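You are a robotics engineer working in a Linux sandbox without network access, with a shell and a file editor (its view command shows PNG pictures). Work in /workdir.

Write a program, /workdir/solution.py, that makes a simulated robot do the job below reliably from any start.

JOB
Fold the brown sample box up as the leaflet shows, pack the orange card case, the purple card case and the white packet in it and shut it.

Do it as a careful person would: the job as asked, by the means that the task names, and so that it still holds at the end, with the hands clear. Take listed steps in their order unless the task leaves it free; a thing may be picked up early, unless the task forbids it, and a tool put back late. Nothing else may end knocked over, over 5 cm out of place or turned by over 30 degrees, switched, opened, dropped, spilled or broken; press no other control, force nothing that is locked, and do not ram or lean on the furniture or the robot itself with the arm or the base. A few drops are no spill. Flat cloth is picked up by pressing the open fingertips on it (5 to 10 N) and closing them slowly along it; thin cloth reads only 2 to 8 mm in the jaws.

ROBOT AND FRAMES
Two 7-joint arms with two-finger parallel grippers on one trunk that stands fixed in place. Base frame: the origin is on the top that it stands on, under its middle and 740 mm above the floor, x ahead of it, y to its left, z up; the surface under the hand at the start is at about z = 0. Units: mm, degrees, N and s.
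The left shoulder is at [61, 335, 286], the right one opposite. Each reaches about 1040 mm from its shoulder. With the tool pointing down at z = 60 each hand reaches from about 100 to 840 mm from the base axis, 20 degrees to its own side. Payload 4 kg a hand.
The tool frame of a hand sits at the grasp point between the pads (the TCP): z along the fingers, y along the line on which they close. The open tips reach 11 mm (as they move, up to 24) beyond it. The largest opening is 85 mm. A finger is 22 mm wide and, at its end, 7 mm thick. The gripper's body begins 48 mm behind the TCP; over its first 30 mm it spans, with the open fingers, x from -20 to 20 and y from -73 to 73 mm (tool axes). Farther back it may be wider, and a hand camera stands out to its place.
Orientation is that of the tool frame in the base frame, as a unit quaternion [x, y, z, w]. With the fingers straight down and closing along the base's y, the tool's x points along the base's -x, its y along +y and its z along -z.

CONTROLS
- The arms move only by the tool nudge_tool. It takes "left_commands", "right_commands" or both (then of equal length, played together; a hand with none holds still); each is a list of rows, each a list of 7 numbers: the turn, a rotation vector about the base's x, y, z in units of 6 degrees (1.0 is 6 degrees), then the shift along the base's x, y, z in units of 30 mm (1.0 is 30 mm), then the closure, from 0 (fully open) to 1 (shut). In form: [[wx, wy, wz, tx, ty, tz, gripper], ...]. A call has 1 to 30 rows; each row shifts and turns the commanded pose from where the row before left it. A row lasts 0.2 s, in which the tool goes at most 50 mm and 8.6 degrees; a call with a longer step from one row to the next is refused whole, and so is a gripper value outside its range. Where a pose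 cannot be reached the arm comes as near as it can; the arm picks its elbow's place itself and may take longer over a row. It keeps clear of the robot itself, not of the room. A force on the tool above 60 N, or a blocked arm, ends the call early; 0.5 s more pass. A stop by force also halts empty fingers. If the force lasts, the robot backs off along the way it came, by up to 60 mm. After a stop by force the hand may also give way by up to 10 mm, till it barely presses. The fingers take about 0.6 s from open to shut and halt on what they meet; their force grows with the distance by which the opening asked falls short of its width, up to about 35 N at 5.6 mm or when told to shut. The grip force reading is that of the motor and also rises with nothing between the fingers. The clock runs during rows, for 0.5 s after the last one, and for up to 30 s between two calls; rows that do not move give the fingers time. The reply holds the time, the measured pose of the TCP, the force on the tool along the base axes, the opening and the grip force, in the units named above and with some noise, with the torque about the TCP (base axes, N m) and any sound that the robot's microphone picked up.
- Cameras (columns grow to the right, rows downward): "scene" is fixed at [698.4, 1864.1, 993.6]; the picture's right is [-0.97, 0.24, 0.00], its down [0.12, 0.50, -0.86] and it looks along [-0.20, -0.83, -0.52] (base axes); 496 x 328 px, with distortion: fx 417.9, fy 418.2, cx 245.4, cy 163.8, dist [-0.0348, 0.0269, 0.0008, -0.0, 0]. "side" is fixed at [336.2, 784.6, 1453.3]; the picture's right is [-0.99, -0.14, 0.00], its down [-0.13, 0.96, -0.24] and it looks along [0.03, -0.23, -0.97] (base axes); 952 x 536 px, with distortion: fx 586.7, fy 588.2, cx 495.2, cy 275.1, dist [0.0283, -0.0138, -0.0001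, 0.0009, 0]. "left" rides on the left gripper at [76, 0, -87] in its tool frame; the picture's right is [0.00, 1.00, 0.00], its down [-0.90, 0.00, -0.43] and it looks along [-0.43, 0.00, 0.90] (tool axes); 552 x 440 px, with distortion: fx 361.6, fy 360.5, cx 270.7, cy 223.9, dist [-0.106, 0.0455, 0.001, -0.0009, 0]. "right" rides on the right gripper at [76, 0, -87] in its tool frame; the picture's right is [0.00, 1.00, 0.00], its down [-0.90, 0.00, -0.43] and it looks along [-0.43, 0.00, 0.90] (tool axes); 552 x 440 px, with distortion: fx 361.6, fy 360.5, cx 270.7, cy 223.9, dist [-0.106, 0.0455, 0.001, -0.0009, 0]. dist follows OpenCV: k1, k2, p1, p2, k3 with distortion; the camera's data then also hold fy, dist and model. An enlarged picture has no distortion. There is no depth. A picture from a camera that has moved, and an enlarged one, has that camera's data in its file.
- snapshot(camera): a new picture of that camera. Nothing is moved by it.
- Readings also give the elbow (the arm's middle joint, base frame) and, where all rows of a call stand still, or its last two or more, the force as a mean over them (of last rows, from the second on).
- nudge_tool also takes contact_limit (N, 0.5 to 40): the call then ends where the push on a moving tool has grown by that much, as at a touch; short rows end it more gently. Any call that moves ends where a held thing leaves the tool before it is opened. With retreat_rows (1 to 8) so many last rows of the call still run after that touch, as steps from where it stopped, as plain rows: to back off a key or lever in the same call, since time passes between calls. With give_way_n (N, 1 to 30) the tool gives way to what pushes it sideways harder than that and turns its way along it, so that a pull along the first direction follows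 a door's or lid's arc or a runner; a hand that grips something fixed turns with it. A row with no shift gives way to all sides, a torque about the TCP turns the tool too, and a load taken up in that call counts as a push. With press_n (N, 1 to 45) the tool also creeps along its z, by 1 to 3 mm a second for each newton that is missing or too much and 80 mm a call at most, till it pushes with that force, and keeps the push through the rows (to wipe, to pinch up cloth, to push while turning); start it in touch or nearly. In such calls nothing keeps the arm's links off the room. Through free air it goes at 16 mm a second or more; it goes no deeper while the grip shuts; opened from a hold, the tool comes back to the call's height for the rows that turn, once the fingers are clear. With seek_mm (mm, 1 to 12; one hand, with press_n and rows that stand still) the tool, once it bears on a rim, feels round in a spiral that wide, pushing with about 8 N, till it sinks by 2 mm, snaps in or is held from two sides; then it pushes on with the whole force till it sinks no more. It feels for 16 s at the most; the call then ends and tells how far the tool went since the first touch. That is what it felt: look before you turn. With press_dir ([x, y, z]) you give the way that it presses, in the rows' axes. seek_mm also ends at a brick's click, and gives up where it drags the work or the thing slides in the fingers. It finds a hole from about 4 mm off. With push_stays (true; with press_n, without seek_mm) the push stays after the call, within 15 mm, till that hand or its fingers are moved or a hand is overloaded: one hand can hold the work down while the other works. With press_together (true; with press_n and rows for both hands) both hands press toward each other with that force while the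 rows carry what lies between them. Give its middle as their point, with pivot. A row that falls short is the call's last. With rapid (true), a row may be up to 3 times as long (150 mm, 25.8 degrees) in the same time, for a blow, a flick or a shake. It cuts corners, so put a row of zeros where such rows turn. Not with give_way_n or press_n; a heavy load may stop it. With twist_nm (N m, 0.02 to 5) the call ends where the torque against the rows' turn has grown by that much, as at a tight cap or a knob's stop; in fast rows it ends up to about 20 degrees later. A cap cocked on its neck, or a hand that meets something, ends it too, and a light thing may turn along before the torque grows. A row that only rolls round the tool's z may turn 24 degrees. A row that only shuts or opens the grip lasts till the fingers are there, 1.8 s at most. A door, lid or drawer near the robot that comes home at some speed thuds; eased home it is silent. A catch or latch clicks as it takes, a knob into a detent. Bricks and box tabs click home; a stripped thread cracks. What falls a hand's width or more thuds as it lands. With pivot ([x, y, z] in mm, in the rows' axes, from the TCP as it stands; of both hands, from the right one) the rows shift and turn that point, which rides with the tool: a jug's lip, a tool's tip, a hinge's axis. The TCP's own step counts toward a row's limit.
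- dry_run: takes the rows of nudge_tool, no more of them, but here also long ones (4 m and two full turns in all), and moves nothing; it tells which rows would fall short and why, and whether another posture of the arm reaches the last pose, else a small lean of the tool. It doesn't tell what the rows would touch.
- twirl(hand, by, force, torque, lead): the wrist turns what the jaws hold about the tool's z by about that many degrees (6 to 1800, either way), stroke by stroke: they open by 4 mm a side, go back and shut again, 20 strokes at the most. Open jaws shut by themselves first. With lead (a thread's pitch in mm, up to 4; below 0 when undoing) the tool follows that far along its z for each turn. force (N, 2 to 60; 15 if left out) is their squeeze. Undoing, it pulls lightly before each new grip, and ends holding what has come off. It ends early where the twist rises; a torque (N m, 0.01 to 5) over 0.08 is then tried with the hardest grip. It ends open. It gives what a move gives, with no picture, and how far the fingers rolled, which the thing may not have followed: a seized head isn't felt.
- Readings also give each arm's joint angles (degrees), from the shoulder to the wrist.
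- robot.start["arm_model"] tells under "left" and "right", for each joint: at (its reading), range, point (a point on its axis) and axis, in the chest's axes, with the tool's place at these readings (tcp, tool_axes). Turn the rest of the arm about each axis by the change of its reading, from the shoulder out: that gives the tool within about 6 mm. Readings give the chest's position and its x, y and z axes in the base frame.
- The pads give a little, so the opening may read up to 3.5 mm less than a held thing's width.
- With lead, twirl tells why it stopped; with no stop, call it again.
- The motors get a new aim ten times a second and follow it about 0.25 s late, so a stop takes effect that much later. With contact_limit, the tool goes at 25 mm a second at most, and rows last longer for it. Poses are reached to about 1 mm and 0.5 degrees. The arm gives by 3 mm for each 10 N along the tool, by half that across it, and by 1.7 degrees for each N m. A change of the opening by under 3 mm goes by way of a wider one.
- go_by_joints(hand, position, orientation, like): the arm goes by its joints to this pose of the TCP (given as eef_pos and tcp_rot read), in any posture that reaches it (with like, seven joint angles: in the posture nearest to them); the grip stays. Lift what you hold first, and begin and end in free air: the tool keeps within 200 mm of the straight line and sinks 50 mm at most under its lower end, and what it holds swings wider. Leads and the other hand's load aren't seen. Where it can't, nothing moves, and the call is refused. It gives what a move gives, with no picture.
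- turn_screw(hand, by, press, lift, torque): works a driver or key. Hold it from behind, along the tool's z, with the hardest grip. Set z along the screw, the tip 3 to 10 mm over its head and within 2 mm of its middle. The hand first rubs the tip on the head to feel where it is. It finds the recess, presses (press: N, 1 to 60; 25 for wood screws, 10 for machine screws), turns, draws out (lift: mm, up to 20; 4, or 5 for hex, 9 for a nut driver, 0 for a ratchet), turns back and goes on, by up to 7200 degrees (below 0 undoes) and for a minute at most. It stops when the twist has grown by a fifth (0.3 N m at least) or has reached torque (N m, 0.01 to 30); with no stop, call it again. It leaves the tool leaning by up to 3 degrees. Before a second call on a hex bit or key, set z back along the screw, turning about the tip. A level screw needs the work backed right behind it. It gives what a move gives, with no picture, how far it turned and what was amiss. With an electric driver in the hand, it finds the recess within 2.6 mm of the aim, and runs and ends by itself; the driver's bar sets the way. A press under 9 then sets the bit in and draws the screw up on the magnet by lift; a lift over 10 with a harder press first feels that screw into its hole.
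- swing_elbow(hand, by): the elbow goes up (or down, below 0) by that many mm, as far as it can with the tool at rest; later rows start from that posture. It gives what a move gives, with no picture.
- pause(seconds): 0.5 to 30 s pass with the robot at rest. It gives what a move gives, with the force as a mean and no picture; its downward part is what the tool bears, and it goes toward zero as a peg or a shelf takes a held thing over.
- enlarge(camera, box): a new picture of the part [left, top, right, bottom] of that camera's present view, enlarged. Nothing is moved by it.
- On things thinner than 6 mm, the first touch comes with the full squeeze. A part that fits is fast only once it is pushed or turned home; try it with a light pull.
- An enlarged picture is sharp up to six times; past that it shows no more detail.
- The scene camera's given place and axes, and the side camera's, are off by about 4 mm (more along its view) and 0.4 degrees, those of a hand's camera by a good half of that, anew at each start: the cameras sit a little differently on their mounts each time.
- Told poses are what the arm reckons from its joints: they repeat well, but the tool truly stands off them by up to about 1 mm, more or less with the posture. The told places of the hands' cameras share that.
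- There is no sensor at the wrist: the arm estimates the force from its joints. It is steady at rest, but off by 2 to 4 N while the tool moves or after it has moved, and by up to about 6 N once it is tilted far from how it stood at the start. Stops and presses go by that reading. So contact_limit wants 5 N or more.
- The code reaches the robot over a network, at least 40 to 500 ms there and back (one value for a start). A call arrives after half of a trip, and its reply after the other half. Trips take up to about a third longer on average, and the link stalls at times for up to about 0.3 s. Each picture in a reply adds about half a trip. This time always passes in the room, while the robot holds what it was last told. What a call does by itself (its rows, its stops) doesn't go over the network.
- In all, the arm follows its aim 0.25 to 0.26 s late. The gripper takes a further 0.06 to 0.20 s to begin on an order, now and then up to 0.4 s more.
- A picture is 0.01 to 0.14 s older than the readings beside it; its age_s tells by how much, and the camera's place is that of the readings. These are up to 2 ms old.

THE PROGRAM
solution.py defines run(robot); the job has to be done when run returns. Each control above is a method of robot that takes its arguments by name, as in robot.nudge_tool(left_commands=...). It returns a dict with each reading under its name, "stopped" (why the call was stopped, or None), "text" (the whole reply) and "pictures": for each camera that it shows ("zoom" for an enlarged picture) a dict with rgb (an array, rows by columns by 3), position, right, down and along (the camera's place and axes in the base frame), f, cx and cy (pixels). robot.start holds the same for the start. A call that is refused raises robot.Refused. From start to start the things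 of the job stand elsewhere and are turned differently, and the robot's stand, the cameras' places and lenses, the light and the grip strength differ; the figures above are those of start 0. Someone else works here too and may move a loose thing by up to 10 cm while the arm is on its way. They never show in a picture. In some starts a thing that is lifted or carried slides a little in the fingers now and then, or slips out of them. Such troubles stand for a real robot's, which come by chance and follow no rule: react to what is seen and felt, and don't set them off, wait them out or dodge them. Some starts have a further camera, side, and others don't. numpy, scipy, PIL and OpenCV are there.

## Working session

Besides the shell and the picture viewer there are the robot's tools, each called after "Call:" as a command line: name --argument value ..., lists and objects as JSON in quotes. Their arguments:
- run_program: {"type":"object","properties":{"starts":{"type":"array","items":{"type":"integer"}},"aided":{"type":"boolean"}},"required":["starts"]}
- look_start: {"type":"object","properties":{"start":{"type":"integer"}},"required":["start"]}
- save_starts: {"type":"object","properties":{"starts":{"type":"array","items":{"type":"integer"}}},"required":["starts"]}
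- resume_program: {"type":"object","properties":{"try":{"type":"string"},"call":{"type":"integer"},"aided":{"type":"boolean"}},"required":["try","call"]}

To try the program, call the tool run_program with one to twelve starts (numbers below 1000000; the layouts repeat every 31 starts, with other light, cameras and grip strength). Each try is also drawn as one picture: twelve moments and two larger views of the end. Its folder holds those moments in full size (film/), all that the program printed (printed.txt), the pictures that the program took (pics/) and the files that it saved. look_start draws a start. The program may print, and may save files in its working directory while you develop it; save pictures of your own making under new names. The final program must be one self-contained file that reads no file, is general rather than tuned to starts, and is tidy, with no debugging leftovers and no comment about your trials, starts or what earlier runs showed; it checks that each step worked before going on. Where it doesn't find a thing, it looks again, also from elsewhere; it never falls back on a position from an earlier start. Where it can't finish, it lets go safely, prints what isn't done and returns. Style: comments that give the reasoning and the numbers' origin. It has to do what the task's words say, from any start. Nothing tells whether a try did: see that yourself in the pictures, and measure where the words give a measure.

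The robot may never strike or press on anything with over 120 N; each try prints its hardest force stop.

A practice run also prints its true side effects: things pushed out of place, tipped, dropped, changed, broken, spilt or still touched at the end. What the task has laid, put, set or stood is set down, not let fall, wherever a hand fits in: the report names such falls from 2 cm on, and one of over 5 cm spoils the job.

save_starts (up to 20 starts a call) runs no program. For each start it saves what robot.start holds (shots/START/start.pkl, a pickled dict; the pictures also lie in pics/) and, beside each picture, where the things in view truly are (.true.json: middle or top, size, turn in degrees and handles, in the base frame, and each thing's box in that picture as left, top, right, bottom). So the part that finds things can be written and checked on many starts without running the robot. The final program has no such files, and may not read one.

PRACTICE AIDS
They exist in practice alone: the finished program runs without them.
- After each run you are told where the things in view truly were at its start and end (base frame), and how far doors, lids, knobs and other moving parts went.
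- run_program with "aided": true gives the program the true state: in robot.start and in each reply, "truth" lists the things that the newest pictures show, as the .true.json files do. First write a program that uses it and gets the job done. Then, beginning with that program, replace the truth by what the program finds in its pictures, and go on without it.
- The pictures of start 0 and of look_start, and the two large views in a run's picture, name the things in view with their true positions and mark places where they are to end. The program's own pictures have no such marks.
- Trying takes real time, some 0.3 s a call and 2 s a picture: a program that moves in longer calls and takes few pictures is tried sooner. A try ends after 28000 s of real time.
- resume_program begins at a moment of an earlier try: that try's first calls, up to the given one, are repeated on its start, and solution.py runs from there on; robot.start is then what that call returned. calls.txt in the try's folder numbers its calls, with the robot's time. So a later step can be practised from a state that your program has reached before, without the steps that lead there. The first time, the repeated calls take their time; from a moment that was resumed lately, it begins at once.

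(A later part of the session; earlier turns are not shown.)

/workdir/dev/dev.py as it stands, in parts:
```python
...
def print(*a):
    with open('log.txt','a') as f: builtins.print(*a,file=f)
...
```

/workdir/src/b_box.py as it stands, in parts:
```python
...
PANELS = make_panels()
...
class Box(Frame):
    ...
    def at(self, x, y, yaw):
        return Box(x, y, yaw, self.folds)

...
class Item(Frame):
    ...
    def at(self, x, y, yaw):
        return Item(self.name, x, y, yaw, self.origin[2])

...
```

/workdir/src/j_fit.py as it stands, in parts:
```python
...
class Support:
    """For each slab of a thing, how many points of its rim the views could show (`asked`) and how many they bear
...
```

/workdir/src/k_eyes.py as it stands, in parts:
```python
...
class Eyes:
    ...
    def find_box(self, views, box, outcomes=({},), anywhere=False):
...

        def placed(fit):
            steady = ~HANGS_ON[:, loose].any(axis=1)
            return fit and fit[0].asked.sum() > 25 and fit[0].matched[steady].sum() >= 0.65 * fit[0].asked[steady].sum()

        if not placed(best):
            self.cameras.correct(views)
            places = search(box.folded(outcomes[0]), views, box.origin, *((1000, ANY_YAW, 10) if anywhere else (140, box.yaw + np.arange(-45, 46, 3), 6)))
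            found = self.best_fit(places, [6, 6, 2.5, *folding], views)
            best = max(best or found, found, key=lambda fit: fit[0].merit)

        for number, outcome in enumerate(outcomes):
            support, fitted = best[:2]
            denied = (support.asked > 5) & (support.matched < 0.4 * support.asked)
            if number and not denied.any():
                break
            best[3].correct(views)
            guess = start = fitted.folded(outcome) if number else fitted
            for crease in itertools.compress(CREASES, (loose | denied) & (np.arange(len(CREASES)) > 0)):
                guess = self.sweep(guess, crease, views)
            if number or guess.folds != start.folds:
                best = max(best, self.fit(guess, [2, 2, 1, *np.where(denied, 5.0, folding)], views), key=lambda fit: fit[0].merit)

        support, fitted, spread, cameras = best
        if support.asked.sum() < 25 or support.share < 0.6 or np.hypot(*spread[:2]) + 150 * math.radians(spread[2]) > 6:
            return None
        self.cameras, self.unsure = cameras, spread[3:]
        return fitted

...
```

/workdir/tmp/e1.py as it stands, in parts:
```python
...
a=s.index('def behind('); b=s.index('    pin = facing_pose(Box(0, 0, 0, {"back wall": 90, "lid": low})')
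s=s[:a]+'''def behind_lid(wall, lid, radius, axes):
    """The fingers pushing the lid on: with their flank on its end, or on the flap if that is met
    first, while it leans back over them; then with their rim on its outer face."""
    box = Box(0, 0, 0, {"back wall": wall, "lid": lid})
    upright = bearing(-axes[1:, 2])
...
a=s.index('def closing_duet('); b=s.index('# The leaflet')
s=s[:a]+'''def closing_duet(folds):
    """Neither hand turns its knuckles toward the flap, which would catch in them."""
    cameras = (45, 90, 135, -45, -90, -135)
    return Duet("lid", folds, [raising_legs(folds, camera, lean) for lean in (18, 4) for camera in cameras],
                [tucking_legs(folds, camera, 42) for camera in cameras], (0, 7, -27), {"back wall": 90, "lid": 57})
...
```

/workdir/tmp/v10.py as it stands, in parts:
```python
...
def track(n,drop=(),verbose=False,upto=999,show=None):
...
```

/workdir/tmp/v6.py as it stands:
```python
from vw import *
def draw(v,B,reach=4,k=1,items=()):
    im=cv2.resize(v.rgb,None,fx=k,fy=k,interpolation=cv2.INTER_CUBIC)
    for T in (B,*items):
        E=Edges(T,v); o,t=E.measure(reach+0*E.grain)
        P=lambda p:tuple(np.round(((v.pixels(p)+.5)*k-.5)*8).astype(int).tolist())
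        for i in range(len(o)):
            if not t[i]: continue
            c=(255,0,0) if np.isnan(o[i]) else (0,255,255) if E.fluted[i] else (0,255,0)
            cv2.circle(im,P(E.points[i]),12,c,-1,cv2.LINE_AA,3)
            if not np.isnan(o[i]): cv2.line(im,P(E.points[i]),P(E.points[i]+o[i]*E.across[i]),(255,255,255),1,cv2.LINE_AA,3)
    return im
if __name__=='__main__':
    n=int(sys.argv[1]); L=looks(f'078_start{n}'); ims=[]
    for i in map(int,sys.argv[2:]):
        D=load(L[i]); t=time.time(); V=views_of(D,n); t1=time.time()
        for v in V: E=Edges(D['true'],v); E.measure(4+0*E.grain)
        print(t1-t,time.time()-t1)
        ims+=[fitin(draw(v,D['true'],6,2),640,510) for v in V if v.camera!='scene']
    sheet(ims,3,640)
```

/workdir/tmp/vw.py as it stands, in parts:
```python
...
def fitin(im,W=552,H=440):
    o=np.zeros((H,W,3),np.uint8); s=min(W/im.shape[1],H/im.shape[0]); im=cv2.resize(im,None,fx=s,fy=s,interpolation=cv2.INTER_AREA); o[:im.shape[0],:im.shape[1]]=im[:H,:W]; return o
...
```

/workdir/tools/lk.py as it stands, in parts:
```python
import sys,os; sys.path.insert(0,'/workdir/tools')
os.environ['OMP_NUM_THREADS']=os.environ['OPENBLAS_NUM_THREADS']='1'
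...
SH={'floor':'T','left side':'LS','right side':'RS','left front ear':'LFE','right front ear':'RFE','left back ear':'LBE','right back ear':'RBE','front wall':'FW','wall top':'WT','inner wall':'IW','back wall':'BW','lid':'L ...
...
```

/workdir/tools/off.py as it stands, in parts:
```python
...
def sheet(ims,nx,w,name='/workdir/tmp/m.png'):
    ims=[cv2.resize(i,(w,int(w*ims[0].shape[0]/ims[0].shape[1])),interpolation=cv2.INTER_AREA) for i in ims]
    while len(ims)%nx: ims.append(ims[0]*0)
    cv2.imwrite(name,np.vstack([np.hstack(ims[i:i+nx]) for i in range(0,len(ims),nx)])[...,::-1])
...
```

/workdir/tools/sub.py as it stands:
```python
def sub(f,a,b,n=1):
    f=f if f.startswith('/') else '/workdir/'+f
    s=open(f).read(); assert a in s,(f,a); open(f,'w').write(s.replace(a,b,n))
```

View /workdir/tmp/m.png

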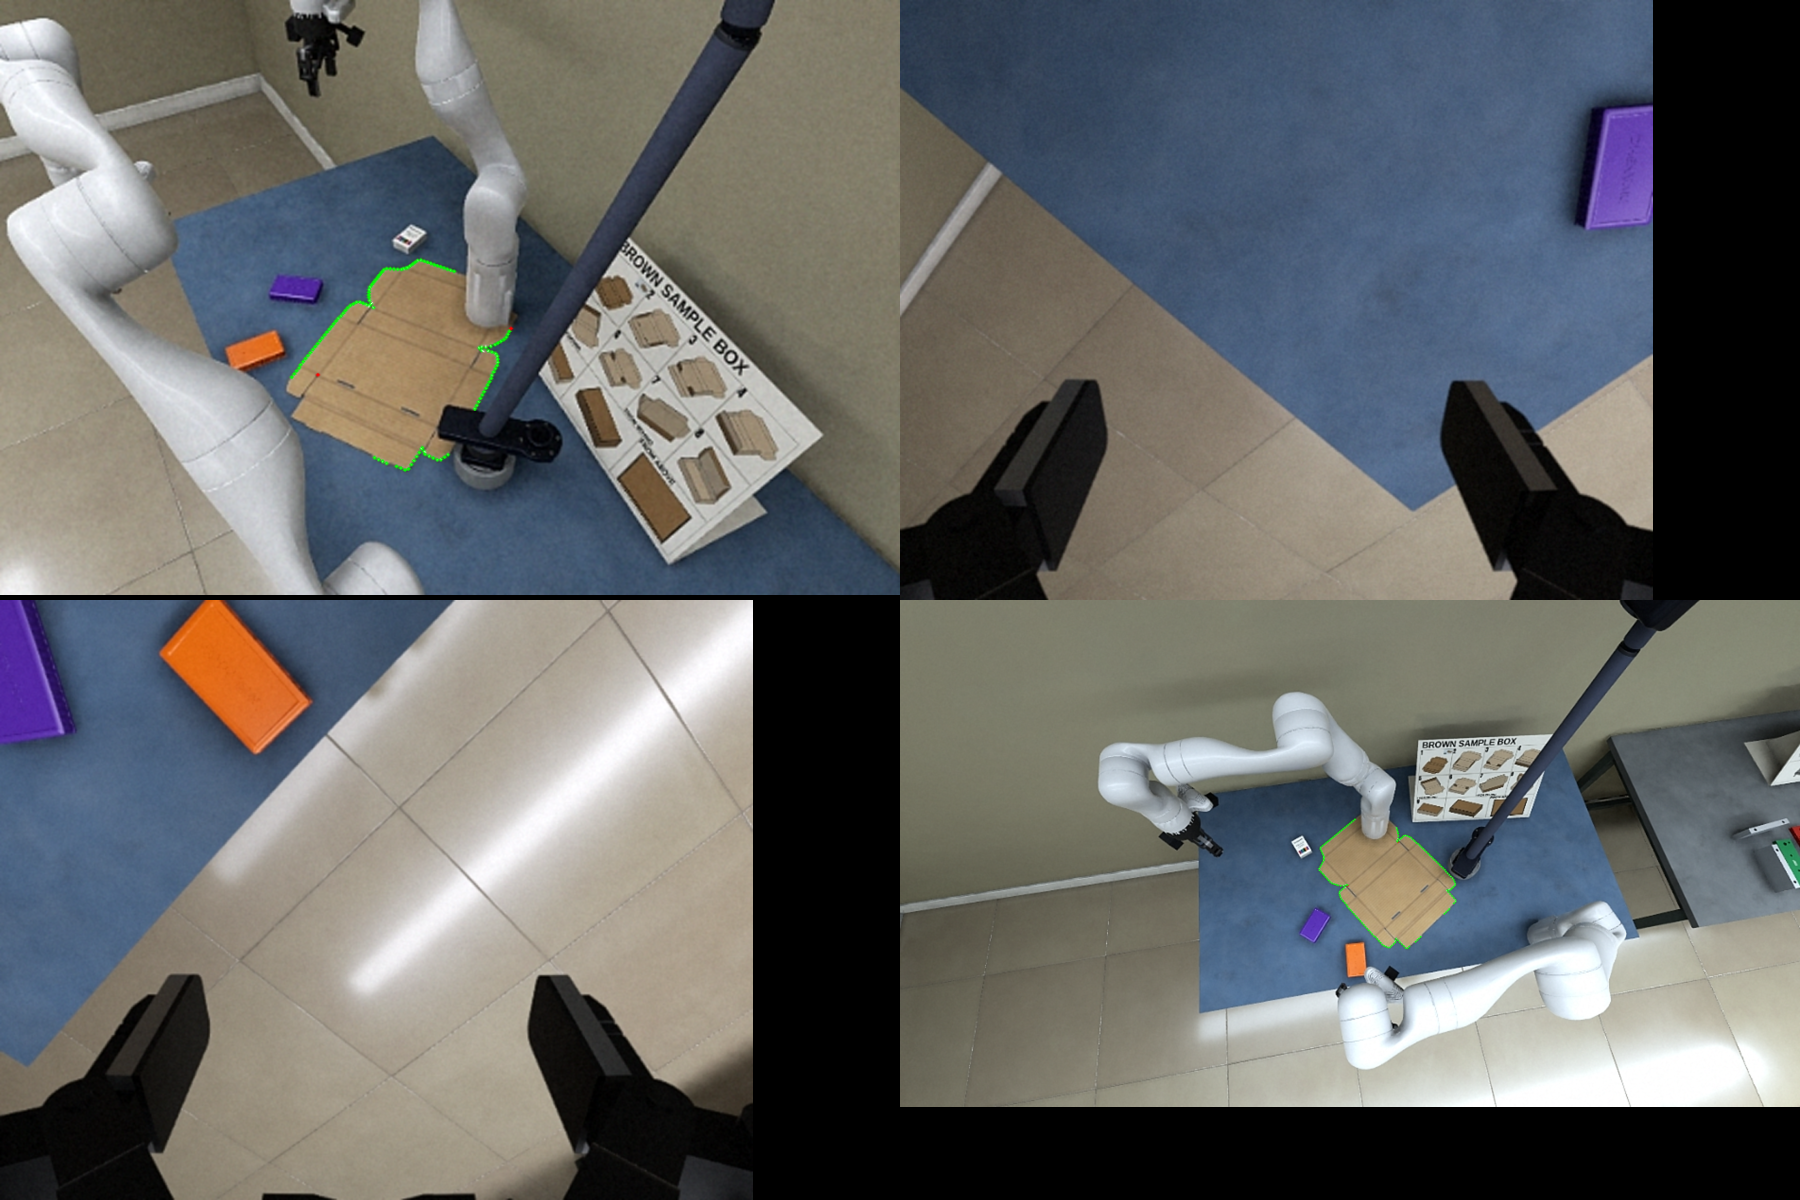

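```bash
cd /workdir; python3 - <<'E'
import sys; sys.path.insert(0,'/workdir/tools')
from sub import sub
f='/workdir/src/k_eyes.py'
sub(f,'spread[2]) > 6:','spread[2]) > 12:')
sub(f,'[6, 6, 2.5, *folding]','[15, 15, 3, *folding]')
E
cd tmp; cat > v12.py <<'E'
from v10 import *
from v6 import draw
n=int(sys.argv[1]); S={int(a):None for a in sys.argv[2:] if a.isdigit()}; builtins.print,pp=(lambda *a:0),builtins.print
track(n,[a for a in sys.argv if a=='side'],upto=max(S)+1,show=S); builtins.print=pp; ims=[]
for i,(V,F,D) in S.items():
    print(i,{SH[k]:(round(F.folds[k]),round(D['true'].folds[k])) for k in PANELS})
    for B in (F,D['true'].at(*F.origin[:2],F.yaw))[:1+('-t' in sys.argv)]:
        s=Support(B,V); print(' ',round(s.merit),' '.join(f'{SH[k]}{m:.0f}/{a:.0f}' for k,m,a in zip(PANELS,s.matched,s.asked) if a))
        ims+=[fitin(draw(v,B,2,2),640,480) for v in V]
sheet(ims,len(V),500)
E
python3 v12.py 7 70 76 -t
```

```text
70 {'T': (0, 0), 'FW': (89, 90), 'WT': (87, 79), 'IW': (90, 100), 'BW': (11, 88), 'LID': (38, 37), 'FL': (50, 52), 'LS': (87, 89), 'LFE': (86, 90), 'LBE': (79, 80), 'LW': (86, 88), 'RS': (89, 89), 'RFE': (85, 90), 'RBE': (114, 83), 'RW': (88, 88)}
  168 T27/28 FW63/70 WT37/39 BW18/20 LID25/27 FL45/46 LS41/41 LFE1/1 LBE7/9 LW26/35 RS42/43 RFE0/1 RBE3/16 RW38/38
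  9 T32/33 FW39/50 WT9/10 BW0/7 LID3/69 FL0/24 LS37/38 LFE0/1 LBE1/1 LW0/0 RS13/14 RW0/4
76 {'T': (0, 0), 'FW': (89, 89), 'WT': (85, 85), 'IW': (90, 94), 'BW': (23, 88), 'LID': (70, 69), 'FL': (18, 54), 'LS': (87, 89), 'LFE': (86, 90), 'LBE': (79, 80), 'LW': (87, 88), 'RS': (89, 89), 'RFE': (85, 90), 'RBE': (82, 83), 'RW': (87, 88)}
  147 T18/19 FW63/70 WT40/41 BW12/12 LID58/59 FL19/35 LS40/42 LFE2/3 LBE2/3 LW13/19 RS38/38 RFE0/1 RBE11/12 RW16/20
  -27 T18/19 FW33/42 WT5/5 BW5/59 LID11/62 FL0/40 LS21/22 LFE1/1 LBE0/1 LW0/1 RS5/5 RBE0/0 RW6/7
```

View /workdir/tmp/m.png

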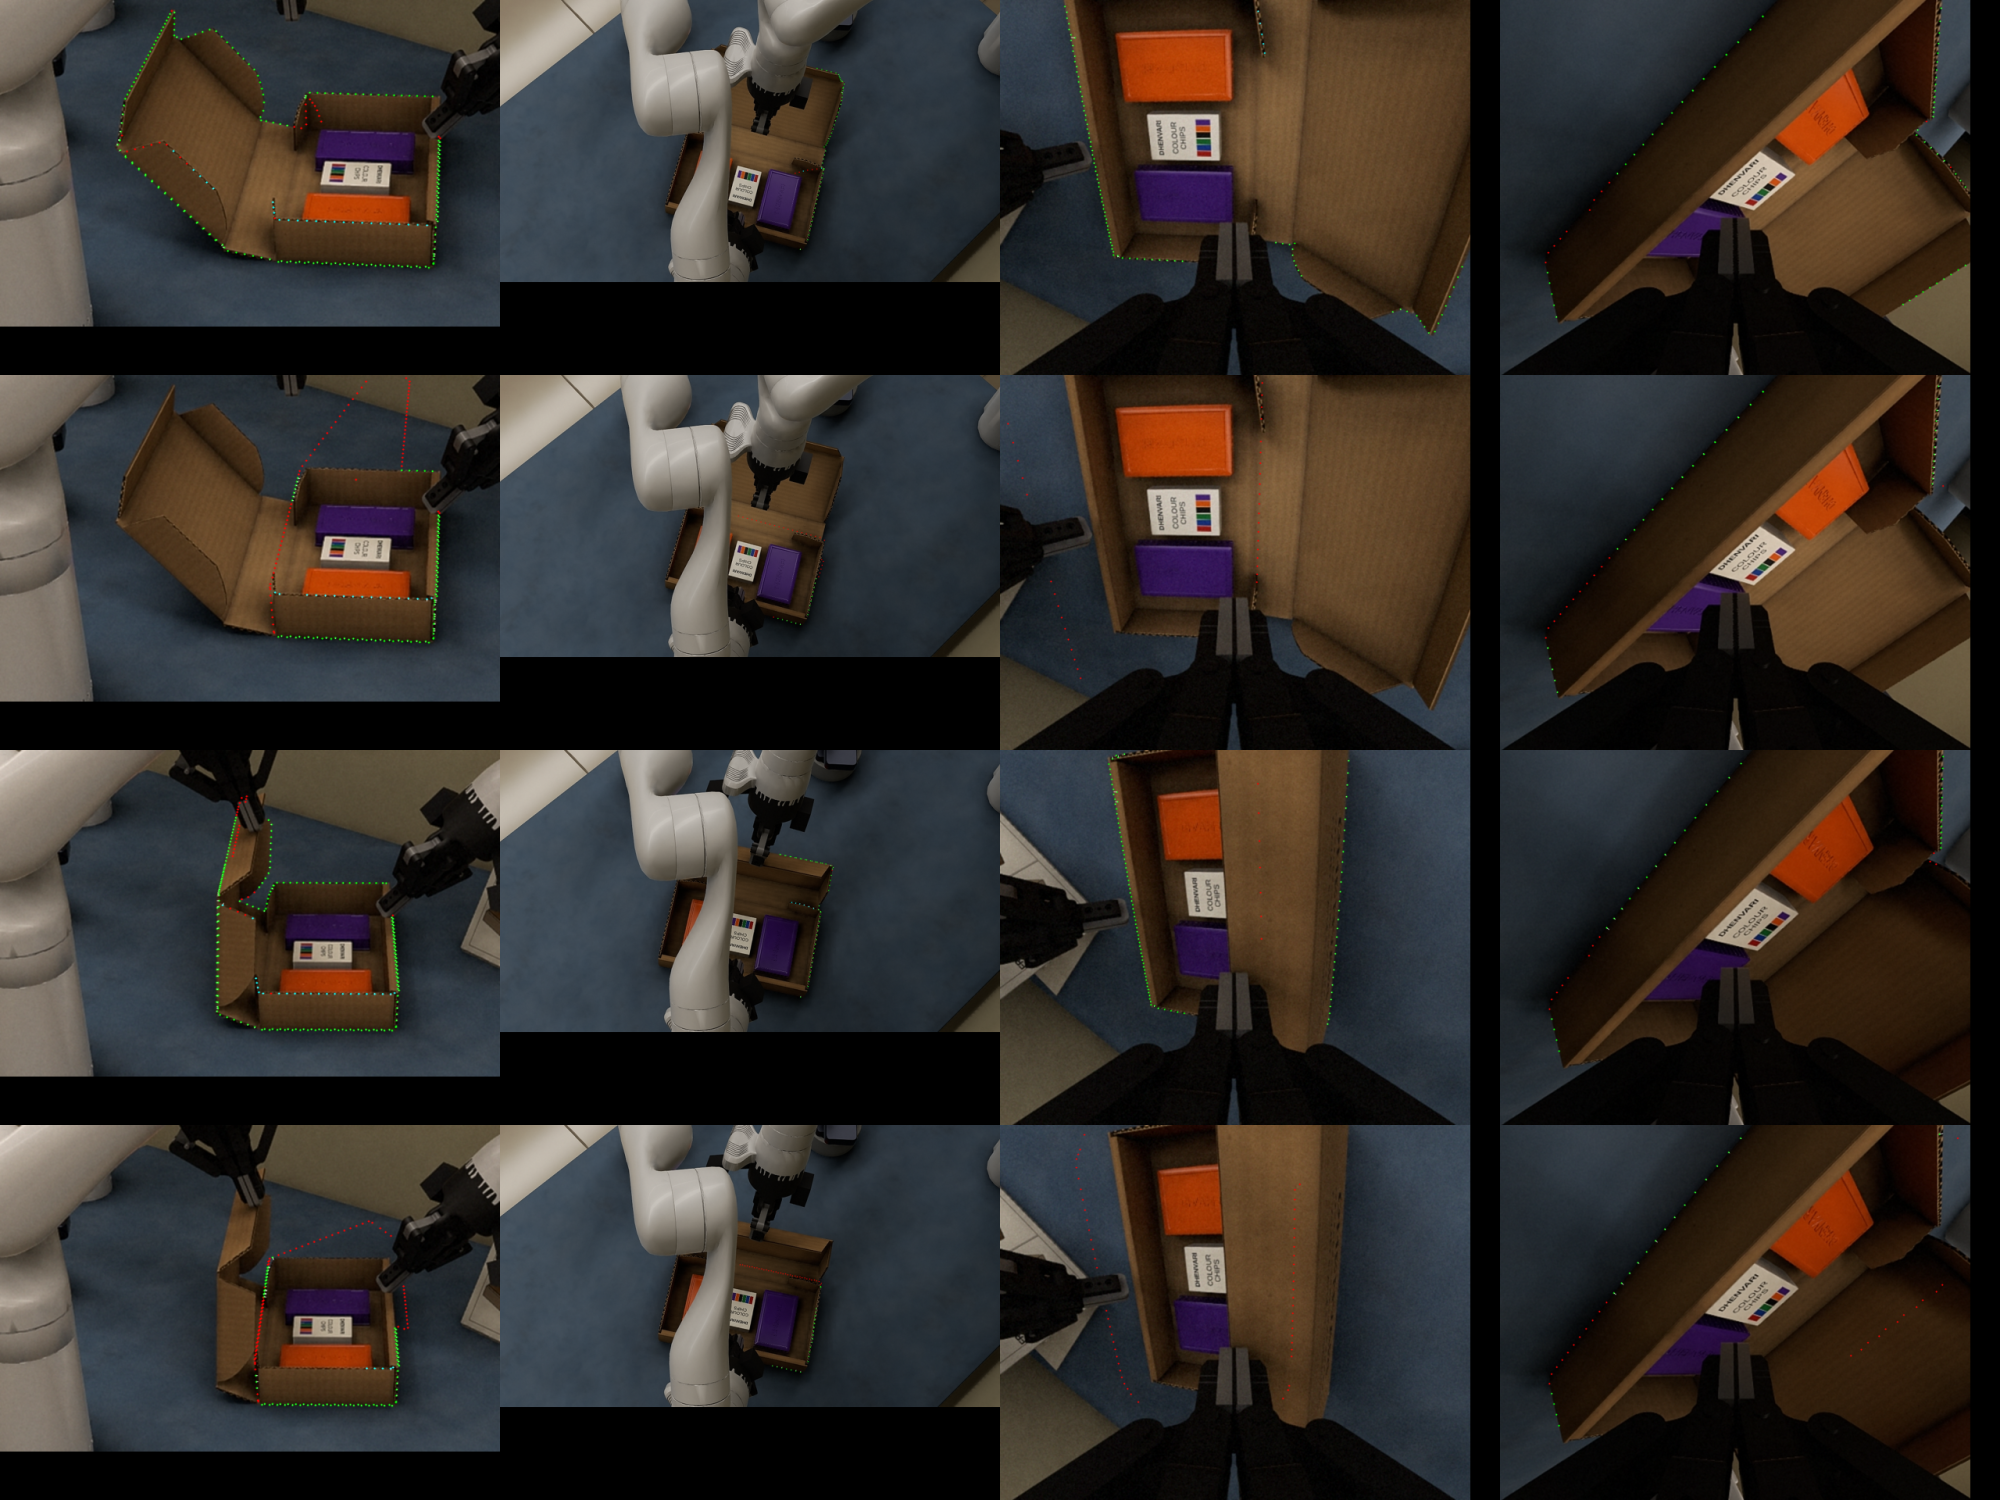

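```bash
cd /workdir; grep -n "lid_down\|\.leaves\|def done" -A1 src/*.py | head -40; sed -n '/^class Stroke/,/^class Duet/p' src/e_plan.py; sed -n '/^class Carry/,/^def packing_carries/p' src/f_tmove.py; grep -n "^HOVER\|^ENOUGH" src/*.py
```

```text
src/b_box.py:77:    def lid_down(self):
src/b_box.py-78-        """The box with its lid pinned to the table: the back wall's crease then tips the tray up."""
--
src/e_plan.py:80:        self.name, self.ways, self.leaves, self.least, self.most, self.clicks = name, ways, leaves, least, most, clicks
src/e_plan.py-81-        self.folds, self.paths, self.push = folds, Paths(ways), np.array(push, float)
--
src/e_plan.py:89:        box = Box(0, 0, 0, folds).lid_down() if holds[0][1] > HALF_Y else Box(0, 0, 0, folds)
src/e_plan.py-90-        card = np.vstack([box.folded(stage).cloud() for stage in stages])
--
src/e_plan.py:95:    def done(self, folds, clicks, slack):
src/e_plan.py-96-        return (sum(folds[name] - angle for name, angle in self.least.items()) >= -slack
--
src/f_tmove.py:150:                if max(best_grip(hand, wall_grips(place.folded(strokes[i].leaves)), [place], room, 40)[0] for hand in HANDS) > ROOMY:
src/f_tmove.py-151-                    slide = Slide(box, place, room, fixed) if shift.any() else None
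--
src/f_tmove.py:165:            folds = {**folds, **self.agenda[-1].leaves}
src/f_tmove.py-166-        self.agenda.append(Packing(folds, giver))
--
src/g_work.py:23:        box = self.box.lid_down() if self.held and self.box.local(self.held[1].tip)[1] > HALF_Y else self.box
src/g_work.py-24-        return np.vstack([as_balls(box.cloud())] + [item.balls() for item in self.others(without)])
--
src/g_work.py:180:                self.look(stroke.leaves)
src/g_work.py-181-                if stroke.done(self.box.folds, self.hands.clicks, 1.5 * tries):
class Stroke:
    """One fold, in the box's frame. `ways` are the paths that the working hand may take, `holds` the
    points where the other one may pin the box with its `push`. `stages` are the folds on the way,
    `leaves` those that it should leave, and `least` those that must be reached, in their sum, with
    none over `most`. `clicks` is the number of tabs that must have been heard to go home."""

    def __init__(self, name, folds, ways, holds, push, stages, leaves, least, most=math.inf, clicks=0):
        self.name, self.ways, self.leaves, self.least, self.most, self.clicks = name, ways, leaves, least, most, clicks
        self.folds, self.paths, self.push = folds, Paths(ways), np.array(push, float)
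        self.tips = np.repeat(np.array(holds, float), len(HOLDING_TOOLS), axis=0)
        self.axes = np.tile(HOLDING_TOOLS, (len(holds), 1, 1))
        self.tcp = self.tips + 4 * Z - tip_reach(0) * self.axes[:, :, 2]
        self.leaning = 0.2 * np.degrees(np.arccos(-self.axes[:, 2, 2]))

        # How clear each hold is of the card and of the working hand does not depend on the box's place.
        holding = hand_balls(self.tcp, self.axes)
        box = Box(0, 0, 0, folds).lid_down() if holds[0][1] > HALF_Y else Box(0, 0, 0, folds)
        card = np.vstack([box.folded(stage).cloud() for stage in stages])
        clear = gaps(holding[:, :GRIPPER], thinned(as_balls(card[card[:, 2] > CARD + 6]))) + 15
        working = hand_balls(self.paths.tcp, self.paths.axes, self.paths.gap)
        self.clear = [np.minimum(clear, gaps(holding, thinned(working[self.paths.owner == i])) + 8) for i in range(len(ways))]

    def done(self, folds, clicks, slack):
        return (sum(folds[name] - angle for name, angle in self.least.items()) >= -slack
                and max(folds[name] for name in self.least) <= self.most + slack and clicks >= self.clicks)

    def share(self, box, room, held=None, least=0.0, enough=math.inf):
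        """The roomiest way to do it that scores above `least`, or the first one that scores `enough`.
        `held` is (hand, pose) of a hold that may be kept."""
        best = Share(least)
        for worker in HANDS:
            holder = OTHER[worker]
            paths = self.paths.reach(worker, box, room, best.score)
            if not paths:
                continue
            tcp, axes = box.point(self.tcp), box.axes @ self.axes
            freedom = strength(holder, tcp, self.push)
            if freedom.max() <= best.score:
                continue
            freedom = np.minimum(freedom, arm_posture(holder, tcp, axes)[2])
            awkward = self.leaning + 0.02 * np.abs(wrap(bearing(axes[:, :, 0]) - bearing(tcp - SHOULDER[holder])))
            if held and held[0] == holder:
                # A hold that stays keeps the box where it was measured.
                apart = np.linalg.norm(box.point(self.tips) - held[1].tip, axis=1) + 100 * np.abs(axes - held[1].axes).max(axis=(1, 2))
                awkward[apart < 15] -= 8
            for i, (free, cost, balls) in sorted(paths.items(), key=lambda path: -rating(*path[1][:2])):
                frees = np.minimum(np.minimum(freedom, self.clear[i]), free)
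                hope = rating(frees, awkward + cost)
                order = np.argsort(-hope)[:np.count_nonzero(hope > best.score)]
                # The likeliest holds first, then a sample of the rest.
                for batch in (order[:24], order[24::max(1, len(order) // (72 if enough < math.inf else 400))]):
                    if len(batch) and hope[batch[0]] > best.score:
                        holding = arm_shape(holder, tcp[batch], axes[batch])[0]
                        scores = rating(np.min([frees[batch], room.gaps(holding), gaps(holding, thinned(balls)) + 8], axis=0), awkward[batch] + cost)
                        if scores.max() > best.score:
                            hold = batch[scores.argmax()]
                            best = Share(scores.max(), worker, pressing_pose(self.tips[hold], self.axes[hold]), [self.ways[i]])
                            if best.score >= enough:
                                return best
        return best if best.worker else Share(0.0)


class Duet:
class Carry:
    """A hand, its grip on an item, and where it is to take the item."""

    def __init__(self, hand, item, target, grips, room):
        self.hand, self.item, self.target = hand, item, target
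        self.score, self.grip = best_grip(hand, grips, [item, target], room, FULL_GAP)
        self.boxed = target.origin[2] > 0

    def load(self):
        """The held item as balls in the tool's frame."""
        return as_balls((self.item.local(self.item.balls()[:, :3]) - self.grip.tcp) @ self.grip.axes, 10)

    def wide(self, item):
        return self.grip.placed(item).opened(min(FULL_GAP, self.grip.gap + 24))

    def over(self, item):
        """An item is carried low, so that it would not fall far; it crosses walls with 12 mm to spare."""
        return self.grip.placed(item).opened(0).shifted((WALL + 12 if item.origin[2] > 0 else 20) * Z)

    def has_way(self, start, room, cloud):
        """Whether the hand can get to the item and on to the target, with the other arm out of the way."""
        other = as_balls([SHOULDER[OTHER[self.hand]] + height * Z for height in (0, 70)], 62)
        return bool(route(self.hand, start, self.wide(self.item).lifted_to(HOVER), room, cloud, other)
                    and route(self.hand, self.over(self.item), self.over(self.target), room, cloud, other, self.load()))


def packing_carries(item, box, taken, room):
src/e_plan.py:4:HOVER = 75.0                     # height of the fingertips before and after a stroke
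src/f_tmove.py:6:ENOUGH = 7.0                     # with this score it is still done where the box lies
```

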